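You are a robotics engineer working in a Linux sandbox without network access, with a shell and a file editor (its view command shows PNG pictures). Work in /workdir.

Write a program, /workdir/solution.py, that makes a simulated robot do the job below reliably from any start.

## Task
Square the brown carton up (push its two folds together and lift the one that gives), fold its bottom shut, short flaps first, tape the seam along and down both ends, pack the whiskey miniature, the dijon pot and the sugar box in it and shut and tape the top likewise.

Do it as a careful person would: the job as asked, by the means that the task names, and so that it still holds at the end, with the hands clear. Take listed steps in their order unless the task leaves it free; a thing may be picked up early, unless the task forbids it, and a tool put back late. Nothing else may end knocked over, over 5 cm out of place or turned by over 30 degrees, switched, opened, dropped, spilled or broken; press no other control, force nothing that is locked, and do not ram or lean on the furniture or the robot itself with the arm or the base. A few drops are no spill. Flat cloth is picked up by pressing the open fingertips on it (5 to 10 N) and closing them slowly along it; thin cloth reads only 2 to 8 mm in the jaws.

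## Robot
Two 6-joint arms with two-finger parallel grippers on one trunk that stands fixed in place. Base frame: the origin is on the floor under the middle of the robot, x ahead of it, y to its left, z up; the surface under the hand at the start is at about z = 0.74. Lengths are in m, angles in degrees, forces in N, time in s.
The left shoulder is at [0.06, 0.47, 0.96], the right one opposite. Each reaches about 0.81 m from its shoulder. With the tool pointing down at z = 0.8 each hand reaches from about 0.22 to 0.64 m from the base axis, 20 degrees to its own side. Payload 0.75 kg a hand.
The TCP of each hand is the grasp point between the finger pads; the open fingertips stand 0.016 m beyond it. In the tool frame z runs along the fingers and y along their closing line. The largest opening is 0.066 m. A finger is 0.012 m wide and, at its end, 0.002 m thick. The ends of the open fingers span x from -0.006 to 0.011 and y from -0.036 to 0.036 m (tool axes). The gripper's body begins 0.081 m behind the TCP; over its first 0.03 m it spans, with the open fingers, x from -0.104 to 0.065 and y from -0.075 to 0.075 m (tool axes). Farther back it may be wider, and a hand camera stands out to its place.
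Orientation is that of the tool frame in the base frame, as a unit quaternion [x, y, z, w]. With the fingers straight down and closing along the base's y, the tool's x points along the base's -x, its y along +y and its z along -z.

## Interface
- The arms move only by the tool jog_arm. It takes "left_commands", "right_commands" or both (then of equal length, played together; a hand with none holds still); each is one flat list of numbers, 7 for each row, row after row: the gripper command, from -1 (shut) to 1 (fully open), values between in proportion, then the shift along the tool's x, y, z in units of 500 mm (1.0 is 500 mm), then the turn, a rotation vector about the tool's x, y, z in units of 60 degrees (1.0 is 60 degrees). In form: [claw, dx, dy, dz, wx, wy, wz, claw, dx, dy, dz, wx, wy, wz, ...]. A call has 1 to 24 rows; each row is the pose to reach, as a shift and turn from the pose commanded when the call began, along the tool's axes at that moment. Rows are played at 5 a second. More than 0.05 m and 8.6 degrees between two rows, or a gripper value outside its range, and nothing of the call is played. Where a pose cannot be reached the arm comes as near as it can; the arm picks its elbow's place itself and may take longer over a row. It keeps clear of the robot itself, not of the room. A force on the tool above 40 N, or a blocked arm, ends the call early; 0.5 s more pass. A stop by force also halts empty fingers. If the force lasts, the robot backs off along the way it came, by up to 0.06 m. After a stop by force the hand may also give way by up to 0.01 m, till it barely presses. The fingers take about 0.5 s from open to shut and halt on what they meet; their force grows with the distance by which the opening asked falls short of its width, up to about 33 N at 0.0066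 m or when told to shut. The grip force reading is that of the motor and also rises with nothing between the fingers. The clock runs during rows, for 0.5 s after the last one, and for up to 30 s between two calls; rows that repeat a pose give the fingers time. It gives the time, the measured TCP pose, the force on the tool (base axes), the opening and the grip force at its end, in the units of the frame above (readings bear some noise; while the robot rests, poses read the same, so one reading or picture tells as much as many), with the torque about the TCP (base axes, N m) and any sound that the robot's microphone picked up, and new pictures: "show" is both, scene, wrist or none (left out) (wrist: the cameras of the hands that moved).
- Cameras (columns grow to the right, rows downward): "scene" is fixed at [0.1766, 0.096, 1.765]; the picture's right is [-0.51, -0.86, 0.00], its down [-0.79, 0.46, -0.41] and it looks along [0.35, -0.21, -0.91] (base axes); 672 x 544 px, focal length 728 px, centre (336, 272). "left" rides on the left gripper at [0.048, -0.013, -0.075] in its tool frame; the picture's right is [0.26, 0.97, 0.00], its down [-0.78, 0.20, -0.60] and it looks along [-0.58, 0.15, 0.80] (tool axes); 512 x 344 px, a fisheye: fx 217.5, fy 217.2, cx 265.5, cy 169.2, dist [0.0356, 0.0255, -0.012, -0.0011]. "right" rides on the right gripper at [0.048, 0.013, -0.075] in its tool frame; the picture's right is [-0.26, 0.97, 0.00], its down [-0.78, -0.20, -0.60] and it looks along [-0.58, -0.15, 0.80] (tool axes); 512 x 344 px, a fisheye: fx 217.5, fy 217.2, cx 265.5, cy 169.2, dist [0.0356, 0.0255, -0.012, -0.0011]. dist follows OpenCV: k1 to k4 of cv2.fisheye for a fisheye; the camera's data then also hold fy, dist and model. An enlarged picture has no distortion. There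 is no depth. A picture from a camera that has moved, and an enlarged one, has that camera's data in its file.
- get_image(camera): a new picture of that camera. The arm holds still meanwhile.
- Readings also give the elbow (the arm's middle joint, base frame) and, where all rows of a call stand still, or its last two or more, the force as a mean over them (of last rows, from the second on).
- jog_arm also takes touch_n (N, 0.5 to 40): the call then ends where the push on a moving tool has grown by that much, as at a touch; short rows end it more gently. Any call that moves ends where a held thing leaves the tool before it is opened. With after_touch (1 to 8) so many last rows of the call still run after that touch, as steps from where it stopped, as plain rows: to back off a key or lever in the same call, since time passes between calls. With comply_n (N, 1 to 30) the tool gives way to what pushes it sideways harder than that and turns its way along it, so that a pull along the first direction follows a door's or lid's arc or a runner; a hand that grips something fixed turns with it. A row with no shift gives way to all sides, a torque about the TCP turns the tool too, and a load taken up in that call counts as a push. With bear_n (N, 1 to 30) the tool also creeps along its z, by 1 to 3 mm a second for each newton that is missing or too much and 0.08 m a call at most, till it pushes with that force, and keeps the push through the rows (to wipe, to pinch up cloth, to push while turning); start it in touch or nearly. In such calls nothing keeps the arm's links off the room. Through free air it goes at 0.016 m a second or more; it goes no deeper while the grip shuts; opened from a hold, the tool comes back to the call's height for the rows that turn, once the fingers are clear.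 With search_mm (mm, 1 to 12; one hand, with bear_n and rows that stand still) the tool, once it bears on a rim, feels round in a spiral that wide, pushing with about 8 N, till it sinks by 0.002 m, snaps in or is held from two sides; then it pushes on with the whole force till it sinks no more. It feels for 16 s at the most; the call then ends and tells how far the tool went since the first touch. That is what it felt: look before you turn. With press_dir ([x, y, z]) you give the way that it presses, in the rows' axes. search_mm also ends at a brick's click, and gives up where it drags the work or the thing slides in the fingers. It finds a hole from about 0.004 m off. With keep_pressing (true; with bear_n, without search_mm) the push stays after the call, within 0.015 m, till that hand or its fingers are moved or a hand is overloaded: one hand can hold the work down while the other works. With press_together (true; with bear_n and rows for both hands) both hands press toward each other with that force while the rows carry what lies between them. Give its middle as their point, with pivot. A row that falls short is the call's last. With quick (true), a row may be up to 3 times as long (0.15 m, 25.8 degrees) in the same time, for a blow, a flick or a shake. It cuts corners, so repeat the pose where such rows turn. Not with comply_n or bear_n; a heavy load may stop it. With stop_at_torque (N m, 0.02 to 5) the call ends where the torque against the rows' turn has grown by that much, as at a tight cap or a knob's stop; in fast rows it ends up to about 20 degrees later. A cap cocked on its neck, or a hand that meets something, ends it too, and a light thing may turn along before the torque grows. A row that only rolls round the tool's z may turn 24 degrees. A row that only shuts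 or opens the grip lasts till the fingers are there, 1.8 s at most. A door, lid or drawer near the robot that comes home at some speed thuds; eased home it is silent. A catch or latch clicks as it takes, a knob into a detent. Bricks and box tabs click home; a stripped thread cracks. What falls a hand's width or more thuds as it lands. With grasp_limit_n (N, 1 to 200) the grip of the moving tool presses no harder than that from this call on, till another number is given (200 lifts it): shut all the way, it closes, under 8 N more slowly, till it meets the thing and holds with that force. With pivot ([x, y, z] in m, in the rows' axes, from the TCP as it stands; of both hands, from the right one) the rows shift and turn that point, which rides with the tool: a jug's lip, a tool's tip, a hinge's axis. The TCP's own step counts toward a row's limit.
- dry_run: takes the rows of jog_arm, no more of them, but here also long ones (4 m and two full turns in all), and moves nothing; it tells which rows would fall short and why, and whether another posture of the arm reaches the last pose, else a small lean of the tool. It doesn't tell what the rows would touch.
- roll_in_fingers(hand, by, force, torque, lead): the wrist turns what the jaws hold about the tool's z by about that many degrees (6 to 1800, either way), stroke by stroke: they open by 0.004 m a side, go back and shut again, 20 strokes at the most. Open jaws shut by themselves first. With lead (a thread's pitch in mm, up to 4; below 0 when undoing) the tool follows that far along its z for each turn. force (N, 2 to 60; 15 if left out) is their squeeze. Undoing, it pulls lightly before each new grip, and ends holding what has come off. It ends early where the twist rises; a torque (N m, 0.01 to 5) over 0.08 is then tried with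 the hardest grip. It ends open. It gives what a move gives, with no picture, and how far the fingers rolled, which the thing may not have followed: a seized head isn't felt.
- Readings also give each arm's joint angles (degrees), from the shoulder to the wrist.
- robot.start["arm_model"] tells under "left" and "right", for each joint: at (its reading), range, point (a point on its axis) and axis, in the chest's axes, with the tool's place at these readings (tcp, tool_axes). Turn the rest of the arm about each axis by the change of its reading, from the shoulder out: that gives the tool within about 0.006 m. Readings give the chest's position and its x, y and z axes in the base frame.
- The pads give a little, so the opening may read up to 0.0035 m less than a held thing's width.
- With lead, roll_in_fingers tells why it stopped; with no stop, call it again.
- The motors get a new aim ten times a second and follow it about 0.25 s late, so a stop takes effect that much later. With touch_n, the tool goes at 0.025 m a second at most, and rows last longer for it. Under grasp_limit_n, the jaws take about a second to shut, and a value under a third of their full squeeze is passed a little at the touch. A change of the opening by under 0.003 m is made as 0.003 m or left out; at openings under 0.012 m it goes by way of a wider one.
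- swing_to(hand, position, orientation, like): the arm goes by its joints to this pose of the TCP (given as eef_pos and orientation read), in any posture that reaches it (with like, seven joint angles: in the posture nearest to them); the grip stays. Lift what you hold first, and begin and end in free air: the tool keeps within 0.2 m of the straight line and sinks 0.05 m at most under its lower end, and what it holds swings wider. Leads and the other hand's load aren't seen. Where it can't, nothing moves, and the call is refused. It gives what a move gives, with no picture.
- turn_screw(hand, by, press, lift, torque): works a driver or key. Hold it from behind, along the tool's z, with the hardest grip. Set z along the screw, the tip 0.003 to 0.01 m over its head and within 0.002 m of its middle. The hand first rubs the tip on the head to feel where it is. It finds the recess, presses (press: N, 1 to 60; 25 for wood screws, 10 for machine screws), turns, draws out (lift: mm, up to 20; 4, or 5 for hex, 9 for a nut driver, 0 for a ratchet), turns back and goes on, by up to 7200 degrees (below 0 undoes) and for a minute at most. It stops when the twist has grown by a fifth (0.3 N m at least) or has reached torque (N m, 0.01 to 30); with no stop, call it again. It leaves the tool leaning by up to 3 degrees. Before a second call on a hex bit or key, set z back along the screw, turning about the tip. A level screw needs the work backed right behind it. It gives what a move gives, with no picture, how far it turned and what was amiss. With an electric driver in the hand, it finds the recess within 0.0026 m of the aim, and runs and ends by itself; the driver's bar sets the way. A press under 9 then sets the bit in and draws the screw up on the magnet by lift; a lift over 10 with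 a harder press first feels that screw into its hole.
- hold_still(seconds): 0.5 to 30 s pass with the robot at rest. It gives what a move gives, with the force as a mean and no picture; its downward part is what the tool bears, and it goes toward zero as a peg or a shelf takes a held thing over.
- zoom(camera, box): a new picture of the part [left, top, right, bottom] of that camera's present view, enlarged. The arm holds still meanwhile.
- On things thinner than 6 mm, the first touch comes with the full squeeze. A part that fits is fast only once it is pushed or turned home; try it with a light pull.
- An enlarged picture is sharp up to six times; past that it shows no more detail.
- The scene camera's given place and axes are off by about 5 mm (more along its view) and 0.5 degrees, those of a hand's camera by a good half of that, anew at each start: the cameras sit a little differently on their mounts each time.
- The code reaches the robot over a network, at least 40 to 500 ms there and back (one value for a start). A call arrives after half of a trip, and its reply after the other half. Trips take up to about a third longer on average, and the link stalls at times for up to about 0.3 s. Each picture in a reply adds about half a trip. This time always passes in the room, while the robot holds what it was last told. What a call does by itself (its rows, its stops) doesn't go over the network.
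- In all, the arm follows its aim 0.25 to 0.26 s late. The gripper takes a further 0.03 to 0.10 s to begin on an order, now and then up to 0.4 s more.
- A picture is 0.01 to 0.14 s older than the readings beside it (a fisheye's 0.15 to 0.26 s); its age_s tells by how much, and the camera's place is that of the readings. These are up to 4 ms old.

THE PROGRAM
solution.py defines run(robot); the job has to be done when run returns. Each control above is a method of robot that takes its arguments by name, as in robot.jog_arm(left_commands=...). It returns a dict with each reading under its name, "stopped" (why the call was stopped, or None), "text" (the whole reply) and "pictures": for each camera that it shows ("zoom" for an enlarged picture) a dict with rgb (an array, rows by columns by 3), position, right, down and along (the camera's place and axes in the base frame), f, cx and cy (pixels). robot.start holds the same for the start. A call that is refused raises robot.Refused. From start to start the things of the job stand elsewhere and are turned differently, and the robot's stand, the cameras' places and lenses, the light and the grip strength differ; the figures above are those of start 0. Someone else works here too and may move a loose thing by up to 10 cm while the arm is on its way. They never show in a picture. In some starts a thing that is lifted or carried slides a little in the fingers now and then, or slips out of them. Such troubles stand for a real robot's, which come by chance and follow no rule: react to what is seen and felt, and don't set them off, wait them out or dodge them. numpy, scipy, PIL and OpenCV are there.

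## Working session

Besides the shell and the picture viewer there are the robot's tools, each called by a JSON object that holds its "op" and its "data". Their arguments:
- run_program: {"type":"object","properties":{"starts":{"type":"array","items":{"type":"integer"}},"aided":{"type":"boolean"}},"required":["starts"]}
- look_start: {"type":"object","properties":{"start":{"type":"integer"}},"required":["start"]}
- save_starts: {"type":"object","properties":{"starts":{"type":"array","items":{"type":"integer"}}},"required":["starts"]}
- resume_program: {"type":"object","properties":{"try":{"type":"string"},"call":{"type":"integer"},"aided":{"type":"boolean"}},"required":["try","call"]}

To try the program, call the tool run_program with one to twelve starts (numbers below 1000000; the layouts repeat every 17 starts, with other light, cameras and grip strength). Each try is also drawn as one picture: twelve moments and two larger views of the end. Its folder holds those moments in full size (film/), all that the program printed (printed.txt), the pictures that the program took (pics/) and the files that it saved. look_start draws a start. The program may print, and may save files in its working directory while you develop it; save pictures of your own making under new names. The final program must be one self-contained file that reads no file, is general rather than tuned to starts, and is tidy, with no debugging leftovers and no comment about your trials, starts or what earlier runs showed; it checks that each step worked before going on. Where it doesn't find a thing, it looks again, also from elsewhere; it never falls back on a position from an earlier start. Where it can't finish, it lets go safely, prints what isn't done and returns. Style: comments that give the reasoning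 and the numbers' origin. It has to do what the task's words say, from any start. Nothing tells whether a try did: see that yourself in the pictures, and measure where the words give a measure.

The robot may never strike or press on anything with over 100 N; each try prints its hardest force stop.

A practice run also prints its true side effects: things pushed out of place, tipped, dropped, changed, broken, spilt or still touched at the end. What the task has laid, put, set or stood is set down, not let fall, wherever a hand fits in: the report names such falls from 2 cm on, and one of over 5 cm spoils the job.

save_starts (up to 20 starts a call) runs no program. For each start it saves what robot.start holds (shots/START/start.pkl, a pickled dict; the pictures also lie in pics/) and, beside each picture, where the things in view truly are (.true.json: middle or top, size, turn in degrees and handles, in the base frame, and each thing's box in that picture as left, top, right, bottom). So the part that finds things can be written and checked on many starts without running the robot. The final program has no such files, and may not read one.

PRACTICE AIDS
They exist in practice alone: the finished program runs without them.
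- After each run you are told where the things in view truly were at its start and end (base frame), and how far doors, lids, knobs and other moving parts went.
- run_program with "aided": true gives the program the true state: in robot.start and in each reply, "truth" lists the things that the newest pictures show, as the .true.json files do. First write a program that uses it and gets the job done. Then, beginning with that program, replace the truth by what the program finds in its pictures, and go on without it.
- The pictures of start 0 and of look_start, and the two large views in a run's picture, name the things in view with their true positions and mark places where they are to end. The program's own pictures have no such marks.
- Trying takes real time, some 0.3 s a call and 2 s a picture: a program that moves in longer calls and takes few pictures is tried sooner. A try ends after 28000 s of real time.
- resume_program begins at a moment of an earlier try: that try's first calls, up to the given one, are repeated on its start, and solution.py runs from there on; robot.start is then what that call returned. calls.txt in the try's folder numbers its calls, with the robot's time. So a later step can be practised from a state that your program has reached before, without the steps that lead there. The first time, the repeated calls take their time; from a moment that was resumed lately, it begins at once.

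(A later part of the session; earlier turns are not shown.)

```bash
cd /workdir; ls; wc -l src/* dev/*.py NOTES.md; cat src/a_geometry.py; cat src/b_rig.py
```

```text
NOTES.md
dev
last.sh
lastpics.sh
mont.py
pics
runs
shots
solution.py
src
start0
state
v
  161 src/a_geometry.py
  264 src/b_rig.py
  177 src/c_fit.py
   13 dev/an1.py
   24 dev/an2.py
  220 dev/base.py
   14 dev/cal1.py
   32 dev/cal2.py
   17 dev/rect.py
  274 dev/steps.py
   13 dev/vt.py
   28 NOTES.md
 1237 total
import re
from collections import namedtuple

import cv2
import numpy as np
from scipy.spatial.transform import Rotation

# ---------------------------------------------------------------------------
# Geometry. Poses are 4x4 matrices, lengths in m, angles in degrees.
# ---------------------------------------------------------------------------

X, Y, Z = np.eye(3)
FINGERTIP = 0.016  # the fingertips stand this far beyond the TCP


class Trouble(Exception):
    """A step could not be done; the message says which."""


def sin(deg):
    return np.sin(np.radians(deg))


def cos(deg):
    return np.cos(np.radians(deg))


def norm(v):
    return float(np.linalg.norm(v))


def unit(v):
    return np.asarray(v, float) / np.linalg.norm(v)


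def level(v):
    """The horizontal direction of a vector."""
    return unit([v[0], v[1], 0.0])


def heading(v):
    return float(np.degrees(np.arctan2(v[1], v[0])))


def wrap(angle, period=360.0):
    return (angle + period / 2) % period - period / 2


def rot(axis, deg):
    x, y, z = unit(axis)
    K = np.array([[0, -z, y], [z, 0, -x], [-y, x, 0]])
    return np.eye(3) + sin(deg) * K + (1 - cos(deg)) * K @ K


def rotvec(R):
    return Rotation.from_matrix(R).as_rotvec(degrees=True)


def from_rotvec(v):
    return Rotation.from_rotvec(np.array(v, float), degrees=True).as_matrix()


def pose(p=(0, 0, 0), R=np.eye(3)):
    T = np.eye(4)
    T[:3, :3], T[:3, 3] = R, p
    return T


def inv(T):
    return pose(-T[:3, :3].T @ T[:3, 3], T[:3, :3].T)


def put(T, points):
    """Points given in the frame T, in the frame that T is given in."""
    return np.asarray(points, float) @ T[:3, :3].T + T[:3, 3]


def shift(T, d):
    return pose(T[:3, 3] + np.asarray(d, float), T[:3, :3])


def about(T, point, axis, deg):
    R = rot(axis, deg)
    return pose(point + R @ (T[:3, 3] - point), R @ T[:3, :3])


def blend(A, B, t):
    turn = from_rotvec(t * rotvec(A[:3, :3].T @ B[:3, :3]))
    return pose(A[:3, 3] + t * (B[:3, 3] - A[:3, 3]), A[:3, :3] @ turn)


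def apart(A, B):
    """Distance and angle between two poses."""
    return norm(A[:3, 3] - B[:3, 3]), norm(rotvec(A[:3, :3].T @ B[:3, :3]))


def aim(z, y):
    """Tool axes with the fingers along z and the closing line as near to y as can be."""
    z = unit(z)
    x = unit(np.cross(y, z))
    return np.column_stack([x, np.cross(z, x), z])


def tip_at(p, R):
    """The TCP pose that puts the middle of the fingertips at p."""
    return pose(np.asarray(p, float) - FINGERTIP * R[:, 2], R)


DOWN = aim(-Z, Y)


# ---------------------------------------------------------------------------
# Cameras
# ---------------------------------------------------------------------------

def project(pic, points):
    """Pixel (column, row) of points in a picture."""
    d = np.asarray(points, float) - pic['position']
    x, y, z = d @ pic['right'], d @ pic['down'], d @ pic['along']
    if pic.get('model') == 'fisheye':
        r = np.maximum(np.hypot(x, y), 1e-9)
        t = np.minimum(np.arctan2(r, z), 1.5)
        k = pic['dist']
        s = t * (1 + k[0] * t**2 + k[1] * t**4 + k[2] * t**6 + k[3] * t**8) / r
    else:
        s = 1 / np.maximum(z, 1e-3)
    return np.stack([pic['cx'] + pic['f'] * x * s, pic['cy'] + pic.get('fy', pic['f']) * y * s], -1)


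def rays(pic, pixels):
    """Unit directions in which pixels look."""
    pixels = np.asarray(pixels, float)
    x = (pixels[..., 0] - pic['cx']) / pic['f']
    y = (pixels[..., 1] - pic['cy']) / pic.get('fy', pic['f'])
    z = np.ones_like(x)
    if pic.get('model') == 'fisheye':
        r = t = np.maximum(np.hypot(x, y), 1e-9)
        k = pic['dist']
        for _ in range(8):
            t = r / (1 + k[0] * t**2 + k[1] * t**4 + k[2] * t**6 + k[3] * t**8)
        x, y, z = x * np.sin(t) / r, y * np.sin(t) / r, np.cos(t)
    d = x[..., None] * pic['right'] + y[..., None] * pic['down'] + z[..., None] * pic['along']
    return d / np.linalg.norm(d, axis=-1, keepdims=True)


def on_plane(pic, pixels, z):
    """Where pixels meet the level plane at height z."""
    d = rays(pic, pixels)
    return pic['position'] + d * ((z - pic['position'][2]) / np.minimum(d[..., 2], -1e-3))[..., None]


def moved(pic, T):
    """The picture with its camera carried along by the rigid motion T."""
    axes = {k: T[:3, :3] @ pic[k] for k in ('right', 'down', 'along')}
    return {**pic, **axes, 'position': put(T, pic['position'])}


def in_view(pic, pixels, margin=2):
    rows, cols = pic['rgb'].shape[:2]
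    u, v = pixels[..., 0], pixels[..., 1]
    return (u >= margin) & (u < cols - 1 - margin) & (v >= margin) & (v < rows - 1 - margin)


# ---------------------------------------------------------------------------
# The arms
# ---------------------------------------------------------------------------

OPEN = 0.066   # widest opening of the jaws
SHUT = 0.0
CLEAR = 0.95   # a hand that stays above this height passes over the carton's flaps
# Corners of the hand in the tool frame: fingertips, rail, camera and the bracket opposite it.
HULL = np.array([[0, 0.036, 0.016], [0, -0.036, 0.016], [0, 0.075, -0.081], [0, -0.075, -0.081],
                 [0.065, 0, -0.07], [-0.104, 0.02, -0.081], [-0.104, -0.02, -0.081]])


class Arm:
    """One arm: its kinematics, how it trails its command, and what is known of its errors.

    All poses that go in and out are true ones: the offsets of the joints'
    readings, which Sight estimates, are taken care of here.
    """

    JOINTS = [0, 1, 3, 4, 5, 6]  # the third of the seven readings is a dummy
    UPPER, FORE, HAND, KINK = 0.3058, 0.300, 0.200, 11.23  # links and the upper arm's bend, from arm_model
    EASY_REACH = 0.58  # shoulder to wrist; farther out the elbow is nearly straight and hard to steer
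    GIVE = np.array([0.5, 0.7, 0.6, 0.9, 0.9, 5.0])  # degrees that a joint yields per N m, measured

    def __init__(self, name, start):
        self.name = name
        self.out = Y if name == 'left' else -Y  # toward its own side
        model = start['arm_model'][name]
        self.shoulder = np.add(start['chest position'], model['point'][1])
        self.low, self.high = np.array(model['range'])[self.JOINTS].T
        self.offset = np.zeros(6)      # true joint angles minus their readings
        self.drag = np.zeros(6)        # -1 to 1: the way each joint last moved against its friction
        self.load = (0.0, np.zeros(3))  # weight of what it holds, and where in the tool frame
        self.holding = None
        self.read(start)
        self.jaws = min(self.opening, OPEN)
        self.sync()

    def read(self, reply):
        get = lambda key: reply[f'{self.name}_{key}']
        self.reading = pose(get('eef_pos'), Rotation.from_quat(get('orientation')).as_matrix())
        self.force, self.opening = np.array(get('force')), get('opening')
        # The pose is read more finely than the angles, so take them from it where they agree.
        coarse, fine = np.array(get('joint angles'))[self.JOINTS], self.solve(self.reading)
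        self.q = fine if fine is not None and np.abs(fine - coarse).max() < 3 else coarse

    @property
    def pose(self):
        return self.chain(self.q + self.offset)[0]

    def sync(self):
        """Take the present place as the goal, and infer the command that holds the arm there."""
        self.goal_q = self.q + self.offset
        self.goal = self.pose
        self.command = self.command_for(self.goal_q, self.drag)

    def chain(self, q):
        """The tool's pose, the joints' axes and a point on each axis."""
        s = -self.out[1]
        base = rot(Z, s * q[0])
        elbow = self.shoulder + self.UPPER * (base @ rot(Y, q[1] + self.KINK))[:, 2]
        fore = base @ rot(Y, q[1] + q[2])
        wrist = elbow + self.FORE * fore[:, 2]
        rolled = fore @ rot(Z, s * q[3])
        R = rolled @ rot(Y, q[4]) @ rot(Z, s * q[5])
        axes = np.array([s * Z, base[:, 1], base[:, 1], s * fore[:, 2], rolled[:, 1], s * R[:, 2]])
        points = np.array([self.shoulder, self.shoulder, elbow, wrist, wrist, wrist])
        return pose(wrist + self.HAND * R[:, 2], R), axes, points

    def wrist(self, T):
        return T[:3, 3] - self.HAND * T[:3, 2] - self.shoulder

    def solve(self, T):
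        """Joint angles for a pose, elbow up and wrist unflipped as at the start; None if there are none."""
        w = self.wrist(T)
        d, s = norm(w), -self.out[1]
        if not 0.1 < d < self.UPPER + self.FORE - 0.001:
            return None
        slope = np.degrees(np.arctan2(np.hypot(w[0], w[1]), w[2]))
        a, b = (np.degrees(np.arccos((one**2 + d * d - other**2) / (2 * one * d)))
                for one, other in ((self.UPPER, self.FORE), (self.FORE, self.UPPER)))
        M = (rot(Z, heading(w)) @ rot(Y, slope + b)).T @ T[:3, :3]
        q = np.array([s * heading(w), slope - a - self.KINK, a + b + self.KINK, s * heading(M[:, 2]),
                      np.degrees(np.arccos(np.clip(M[2, 2], -1, 1))), s * heading([-M[2, 0], M[2, 1]])])
        return q if (q > self.low).all() and (q < self.high).all() else None

    def easy(self, T):
        """Is the pose well within reach, off the joints' ends and off the straight wrist?"""
        q = self.solve(T)
        return (q is not None and norm(self.wrist(T)) <= self.EASY_REACH and q[4] > 14
                and (q > self.low + 6).all() and (q < self.high - 6).all())

    def lean(self, T, axis, least=0):
        """The pose tilted about its fingertips, wrist toward the shoulder, as far as the reach needs."""
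        tip = put(T, [0, 0, FINGERTIP])
        sign = -np.sign(np.cross(axis, -T[:3, 2]) @ self.wrist(T))
        for angle in range(least, 50):
            leaning = about(T, tip, axis, sign * angle)
            if norm(self.wrist(leaning)) <= self.EASY_REACH:
                break
        return leaning

    def above(self, T, height):
        """The pose raised till the whole hand clears a height, and drawn in if that is out of reach."""
        T = shift(T, Z * max(0.0, height - put(T, HULL)[:, 2].min()))
        w = self.wrist(T)
        room = np.sqrt(max((self.EASY_REACH + 0.01)**2 - w[2]**2, 0.01))
        return shift(T, -level(w) * max(0.0, np.hypot(w[0], w[1]) - room))

    def command_for(self, q, drag):
        """The pose to command so that the arm comes to rest at the true angles q.

        Each joint stops short by its friction and sags under the links' weight;
        the figures are fitted to readings against commands over the workspace.
        """
        T, axes, points = self.chain(q)

        def torque(weight, point, carried_by=6):
            return (axes * np.cross(point - points, -weight * Z)).sum(1) * (np.arange(6) < carried_by)

        own = torque(8.8, points[2], 2) + torque(6.9, points[3], 3) + torque(7.8, points[3] + 0.09 * T[:3, 2], 5)
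        sag = np.array([0, 0.18, -0.12, 0.03, 0, 0]) + np.array([0, 0.142, 0.125, 0.45, 0.45, 0]) * own
        sag += self.GIVE * torque(self.load[0], put(T, self.load[1]))
        friction = np.array([0.19, 0.58, 0.3, 0.24, 0.24, 0.18]) + np.array([0, 0.068, 0.035, 0, 0, 0]) * np.abs(own)
        return self.chain(q - self.offset - sag + friction * drag)[0]

    def row(self, goal, jaws, before):
        """One row of a move, after the row before."""
        q = self.solve(goal)
        if q is None or np.abs(q - before.goal_q).max() > 90:
            raise Trouble(f'the {self.name} hand cannot reach {goal[:3, 3].round(2)}')
        drag = np.clip(before.drag + (q - before.goal_q) / 0.12, -1, 1)
        return Row(goal, q, drag, self.command_for(q, drag), jaws)


Row = namedtuple('Row', 'goal goal_q drag command jaws')


class Rig:
    """Both arms, moved along paths of true poses."""

    def __init__(self, robot):
        self.robot = robot
        self.left, self.right = self.arms = Arm('left', robot.start), Arm('right', robot.start)
        self.heard = []

    def call(self, control, **arguments):
        reply = getattr(self.robot, control)(**arguments)
        if 'left_eef_pos' in reply:
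            for arm in self.arms:
                arm.read(reply)
        self.heard += re.findall(r'heard: (.*)', reply['text'])
        return reply

    def rows(self, paths, jaws, step, turn, rest):
        """The paths cut into rows that jog_arm takes; the hands pass their waypoints together."""
        paths = {arm: list(np.reshape(path, (-1, 4, 4))) for arm, path in paths.items()}
        for arm in jaws:
            paths.setdefault(arm, [arm.goal])
        count = max(map(len, paths.values()))
        widths, rows = {}, {}
        for arm, path in paths.items():
            paths[arm] = [arm.goal] + path + path[-1:] * (count - len(path))
            width = np.broadcast_to(jaws.get(arm, arm.jaws), count)
            widths[arm] = [arm.jaws if np.ndim(jaws.get(arm)) else width[0], *width]
            rows[arm] = [Row(arm.goal, arm.goal_q, arm.drag, arm.command, widths[arm][0])]
        for i in range(count):
            gaps = np.array([apart(path[i], path[i + 1]) for path in paths.values()])
            parts = max(1, int(np.ceil((gaps / [step, turn]).max())))
            for t in np.arange(1, parts + 1) / parts:
                new = {arm: arm.row(blend(path[i], path[i + 1], t), np.interp(t, [0, 1], widths[arm][i:i + 2]),
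                                    rows[arm][-1]) for arm, path in paths.items()}
                # Reversing a joint's friction can make the command jump past a row's limit.
                jumps = np.array([apart(rows[arm][-1].command, new[arm].command) for arm in new])
                pieces = max(1, int(np.ceil((jumps / [0.048, 8.3]).max())))
                for arm, row in new.items():
                    last = rows[arm][-1].command
                    rows[arm] += [row._replace(command=blend(last, row.command, (k + 1) / pieces))
                                  for k in range(pieces)]
        return {arm: made[1:] + made[-1:] * rest for arm, made in rows.items()}

    def go(self, paths, jaws=None, step=0.028, turn=5.5, rest=0, touch=None):
        """Move each arm through its poses; jaws gives an opening, or one for each pose.

        With touch (N) the move ends where the hand meets something, and True is
        returned. Any other stop raises Trouble.
        """
        rows = self.rows(paths, jaws or {}, step, turn, rest)
        total, done = len(next(iter(rows.values()))), 0
        size = int(np.ceil(total / np.ceil(total / 24)))
        while done < total:
            arguments = {'touch_n': touch} if touch else {}
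            for arm in rows:
                moves = [(row.jaws, inv(arm.command) @ row.command) for row in rows[arm][done:done + size]]
                arguments[arm.name + '_commands'] = [
                    float(v) for width, D in moves
                    for v in (np.clip(2 * width / OPEN - 1, -1, 1), *D[:3, 3] / 0.5, *rotvec(D[:3, :3]) / 60)]
            reply = self.call('jog_arm', **arguments)
            why = reply['stopped'] or ''
            at = re.search(r'row (\d+)', why)
            done = min(total, done + (int(at.group(1)) if at else size))
            for arm in rows:
                arm.goal, arm.goal_q, arm.drag, arm.command, arm.jaws = rows[arm][done - 1]
            short = re.search(r'\w+ hand out of reach.*', reply['text'])
            if why or short:
                for arm in rows:
                    arm.drag = np.zeros(6)
                    arm.sync()
                if touch and 'as was asked' in why:
                    return True
                # A flap that springs off a finger is reported like a lost hold.
                if short or 'left the tool' not in why or any(arm.holding for arm in rows):
                    raise Trouble(why or short.group(0))
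                ahead = {arm: made[min(done, total - 1):] for arm, made in rows.items()}
                return self.go({arm: [row.goal for row in made] for arm, made in ahead.items()},
                               {arm: [row.jaws for row in made] for arm, made in ahead.items()},
                               step, turn, 0, touch)
        return False

    def by(self, shifts, **options):
        return self.go({arm: shift(arm.goal, d) for arm, d in shifts.items()}, **options)

    def grip(self, jaws):
        """Set the openings and give the fingers time."""
        self.go({}, jaws, rest=3)

    def reach(self, paths, **options):
        """Move through free air and work off what the arms still lack at the end."""
        self.go(paths, **options)
        goals = {arm: arm.goal for arm in paths}
        for _ in range(3):
            off = {arm: T for arm, T in goals.items() if apart(arm.pose, T)[0] > 0.0015}
            if not off:
                return
            for arm in off:
                arm.sync()
            self.go(off)

    def travel(self, targets, jaws=None, height=CLEAR):
        """Up, across by the joints at a safe height, and down to the targets."""
        paths = {}
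        for arm, T in targets.items():
            ends = [arm.solve(arm.above(P, height)) for P in (arm.goal, T)]
            if ends[0] is None or ends[1] is None:
                raise Trouble(f'the {arm.name} hand has no way to {T[:3, 3].round(2)}')
            paths[arm] = ends
        count = 1 + int(max(np.abs(b - a).max() for a, b in paths.values()) / 5)
        self.go({arm: arm.above(arm.goal, height) for arm in targets})
        self.go({arm: [arm.above(arm.chain(a + (b - a) * (k + 1) / count)[0], height) for k in range(count)]
                 for arm, (a, b) in paths.items()}, jaws, step=0.04, turn=7.5)
        self.reach(targets)

    def bear(self, goals, most, jaws=None):
        """Push on toward the goals against what resists, aiming at most that far beyond them."""
        extra = {arm: np.zeros(3) for arm in goals}
        for _ in range(4):
            self.go({arm: shift(T, extra[arm]) for arm, T in goals.items()}, jaws, step=0.006, rest=1)
            lacking = {arm: T[:3, 3] - arm.pose[:3, 3] for arm, T in goals.items()}
            if max(map(norm, lacking.values())) < 0.003:
                return
            for arm, d in lacking.items():
                extra[arm] = (extra[arm] + d) * min(1.0, most / max(norm(extra[arm] + d), 1e-6))
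```

```bash
cd /workdir; cat src/c_fit.py
```

```text
# ---------------------------------------------------------------------------
# Fitting wire models to the edges in a picture
# ---------------------------------------------------------------------------

class Edges:
    """How far each pixel is from an edge, for each of twelve edge directions."""

    BINS = 12

    def __init__(self, pic, mask=None):
        rgb = pic['rgb'].astype(np.float32)
        # Logarithms make a step count the same in sun and shade.
        img = np.log(rgb + 20)
        self.rows, self.cols = rgb.shape[:2]
        near = True if mask is None else cv2.dilate(mask.astype(np.uint8), np.ones((7, 7), np.uint8)) > 0
        v, u = np.mgrid[-10:11, -10:11].astype(np.float32)
        strength = []
        for i in range(self.BINS):
            c, s = cos(180 * i / self.BINS), sin(180 * i / self.BINS)
            across, along = u * c + v * s, v * c - u * s
            # A long, narrow derivative: straight edges add up, grain and corrugation do not.
            kernel = across * np.exp(-across**2 / 2.4 - along**2 / 28)
            step = cv2.filter2D(img, -1, kernel / np.abs(kernel).sum() * 2)
            strength.append(np.sqrt((step**2).mean(2)))
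        strongest = np.max(strength, 0)
        self.dist = np.empty((2, self.BINS, self.rows, self.cols), np.float32)
        for i, g in enumerate(strength):
            c, s = cos(180 * i / self.BINS), sin(180 * i / self.BINS)
            ridge = near & (g > 0.8 * strongest)
            for sign in (1, -1):
                move = np.float32([[1, 0, sign * c], [0, 1, sign * s]])
                ridge &= g >= cv2.warpAffine(g, move, (self.cols, self.rows))
            for k, least in enumerate((0.05, 0.14)):  # faint and clear steps in brightness
                free = (~(ridge & (g > least))).astype(np.uint8)
                self.dist[k, i] = cv2.distanceTransform(free, cv2.DIST_L2, 3)

    def support(self, pixels, tangents, blur):
        """0 to 1 for each point: does an edge of its direction pass within about blur pixels?"""
        normal = np.degrees(np.arctan2(tangents[:, 0], -tangents[:, 1]))
        i = np.round(normal * self.BINS / 180).astype(int) % self.BINS
        u = np.clip(np.round(pixels[..., 0]), 0, self.cols - 1).astype(int)
        v = np.clip(np.round(pixels[..., 1]), 0, self.rows - 1).astype(int)
        d = np.minimum(self.dist[:, i, v, u], 200)
        return np.exp(-0.5 * (d / blur)**2).mean(0)


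def wire(edges, model, x):
    """Pixels and directions of the model points that can be seen, and which these are."""
    pic, points, tangents, seen = model(x, True)
    pixels = project(pic, points)
    seen = seen & in_view(pic, pixels)
    return pixels[seen], (project(pic, points + 0.001 * tangents) - pixels)[seen], seen


def match(edges, model, x, blur=1.6):
    """The share of the model's outline that lies on edges."""
    pixels, tangents, _ = wire(edges, model, x)
    return float(edges.support(pixels, tangents, blur).mean()) if len(pixels) >= 8 else 0.0


def fit(edges, model, start, spread, blur=10.0, tries=2):
    """The model's numbers that lay its outline best on the edges, and the match.

    model(x, hide) gives the camera, points on its edges, their directions and
    which are seen. The search draws many candidates about the estimate, keeps
    the best and narrows down, while the edges count from ever nearer.
    """
    start, spread = np.asarray(start, float), np.asarray(spread, float)
    free = np.flatnonzero(spread)
    random = np.random.default_rng(0)
    best = (-1.0, 0.0, start)
    for attempt in range(tries):
        mean, cov = np.zeros(len(free)), np.eye(len(free))
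        x = start.copy()
        for step, width in enumerate(np.geomspace(blur / (1 + attempt), 1.2, 18)):
            pixels, tangents, seen = wire(edges, model, x)
            if len(pixels) < 8:
                break
            slopes = []
            for j in free:
                nudged = x.copy()
                nudged[j] += 0.05 * spread[j]
                pic, points, _, _ = model(nudged, False)
                slopes.append((project(pic, points[seen]) - pixels).ravel() / 0.05)
            draws = random.multivariate_normal(np.zeros(len(free)), cov, 1200 if step < 3 else 400)
            draws[0] = 0
            places = pixels + (draws @ np.array(slopes)).reshape(len(draws), -1, 2)
            score = edges.support(places, tangents, width).mean(1) - 0.004 * ((mean + draws)**2).sum(1)
            elite = draws[np.argsort(-score)[:30]]
            mean = mean + elite.mean(0)
            cov = 0.6 * np.atleast_2d(np.cov(elite.T)) + 0.4 * cov
            x[free] = start[free] + mean * spread[free]
        quality = match(edges, model, x)
        best = max(best, (quality - 0.004 * mean @ mean, quality, x), key=lambda b: b[0])
    return best[2], best[1]


# ---------------------------------------------------------------------------
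# The carton. Its frame lies in the middle of the four walls, x along the long
# walls, z toward the end that is being worked on.
# ---------------------------------------------------------------------------

CARD = 0.0035                 # thickness
LONG, SHORT = 0.1018, 0.0718  # from the middle to the middle of the end and side walls
HINGE_LONG, HINGE_SHORT = 0.0505, 0.0465  # from the middle to the flaps' creases
FLAP = 0.071
SIDE_OF = {'far': X, 'near': -X, 'left': Y, 'right': -Y}


def card_mask(rgb):
    """Pixels of a warm, moderately saturated colour: card, tape and, alas, wood."""
    r, g, b = np.moveaxis(cv2.blur(rgb, (3, 3)).astype(np.float32) + 1, 2, 0)
    return (b < 0.78 * r) & (g < 1.02 * r) & (g > 0.5 * r) & (b < 0.92 * g) & (r > 35)


def panels(skew, upper, lower):
    """Walls and flaps as (middle, hinge direction, direction away from it, half sizes, skipped edges).

    upper and lower hold the flaps' angles in the order of SIDE_OF: 0 is in line
    with the wall, 90 is shut.
    """
    across = np.array([sin(skew), cos(skew), 0])
    out = []
    for i, side in enumerate(SIDE_OF.values()):
        if i < 2:
            middle, u, half, hinge = side * LONG, across, 0.07, HINGE_SHORT
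        else:
            middle, u, half, hinge = side[1] * SHORT * across, X, 0.1, HINGE_LONG
        normal = np.cross(u, Z)
        normal *= np.sign(normal @ side)
        # A crease shows as an edge only once it is well bent.
        out.append((middle, u, Z, half, hinge, (abs(lower[i]) < 25, abs(upper[i]) < 25)))
        for end, angle in ((Z, upper[i]), (-Z, lower[i])):
            v = cos(angle) * end - sin(angle) * normal
            out.append((middle + hinge * end + v * FLAP / 2, u, v, half - 0.003, FLAP / 2, (True, False)))
    return out


def _panel_samples():
    """Points on the rim of a unit panel: (u, v, face), the edge's direction and its outward normal."""
    rows = []
    for face in (-1, 1):
        for s in (-1, 1):
            rows += [(t, s, face, 1, 0, 0, s) for t in np.linspace(-0.92, 0.92, 14)]
            rows += [(s, t, face, 0, 1, s, 0) for t in np.linspace(-0.85, 0.85, 7)]
    return np.array(rows, float)


RIM = _panel_samples()


def carton_wire(T, plates, eye=None):
    """Points on the carton's edges, their directions and, given an eye, which it can see."""
    middle, u, v, hu, hv, skip = (np.array(column) for column in zip(*plates))
    n = np.cross(u, v)
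    axes = np.stack([u, v, n], 1)
    size = np.stack([hu, hv, np.full(len(hu), CARD / 2)], 1)
    points = middle[:, None] + (RIM[None, :, :3] * size[:, None]) @ axes
    tangents = RIM[:, 3:5] @ axes[:, :2]
    seen = None
    if eye is not None:
        eye = put(inv(T), eye)
        sight = eye - points
        face = (sight * n[:, None]).sum(2) * RIM[:, 2] > 0
        rim = (sight * (RIM[:, 5:7] @ axes[:, :2])).sum(2) > 0
        seen = (face | rim) & ~(skip[:, :1] & (RIM[:, 6] < 0)) & ~(skip[:, 1:] & (RIM[:, 6] > 0))
        for k in range(len(plates)):
            p, e = (points - middle[k]) @ axes[k].T, axes[k] @ (eye - middle[k])
            t = p[..., 2] / np.where(np.abs(p[..., 2] - e[2]) < 1e-9, 1e-9, p[..., 2] - e[2])
            hit = p + t[..., None] * (e - p)
            hidden = (t > 0) & (t < 1) & (np.abs(hit[..., 0]) < hu[k] + 0.002) & (np.abs(hit[..., 1]) < hv[k] + 0.002)
            hidden[k] = False
            seen &= ~hidden
        seen = seen.ravel()
    return put(T, points.reshape(-1, 3)), tangents.reshape(-1, 3) @ T[:3, :3].T, seen
```

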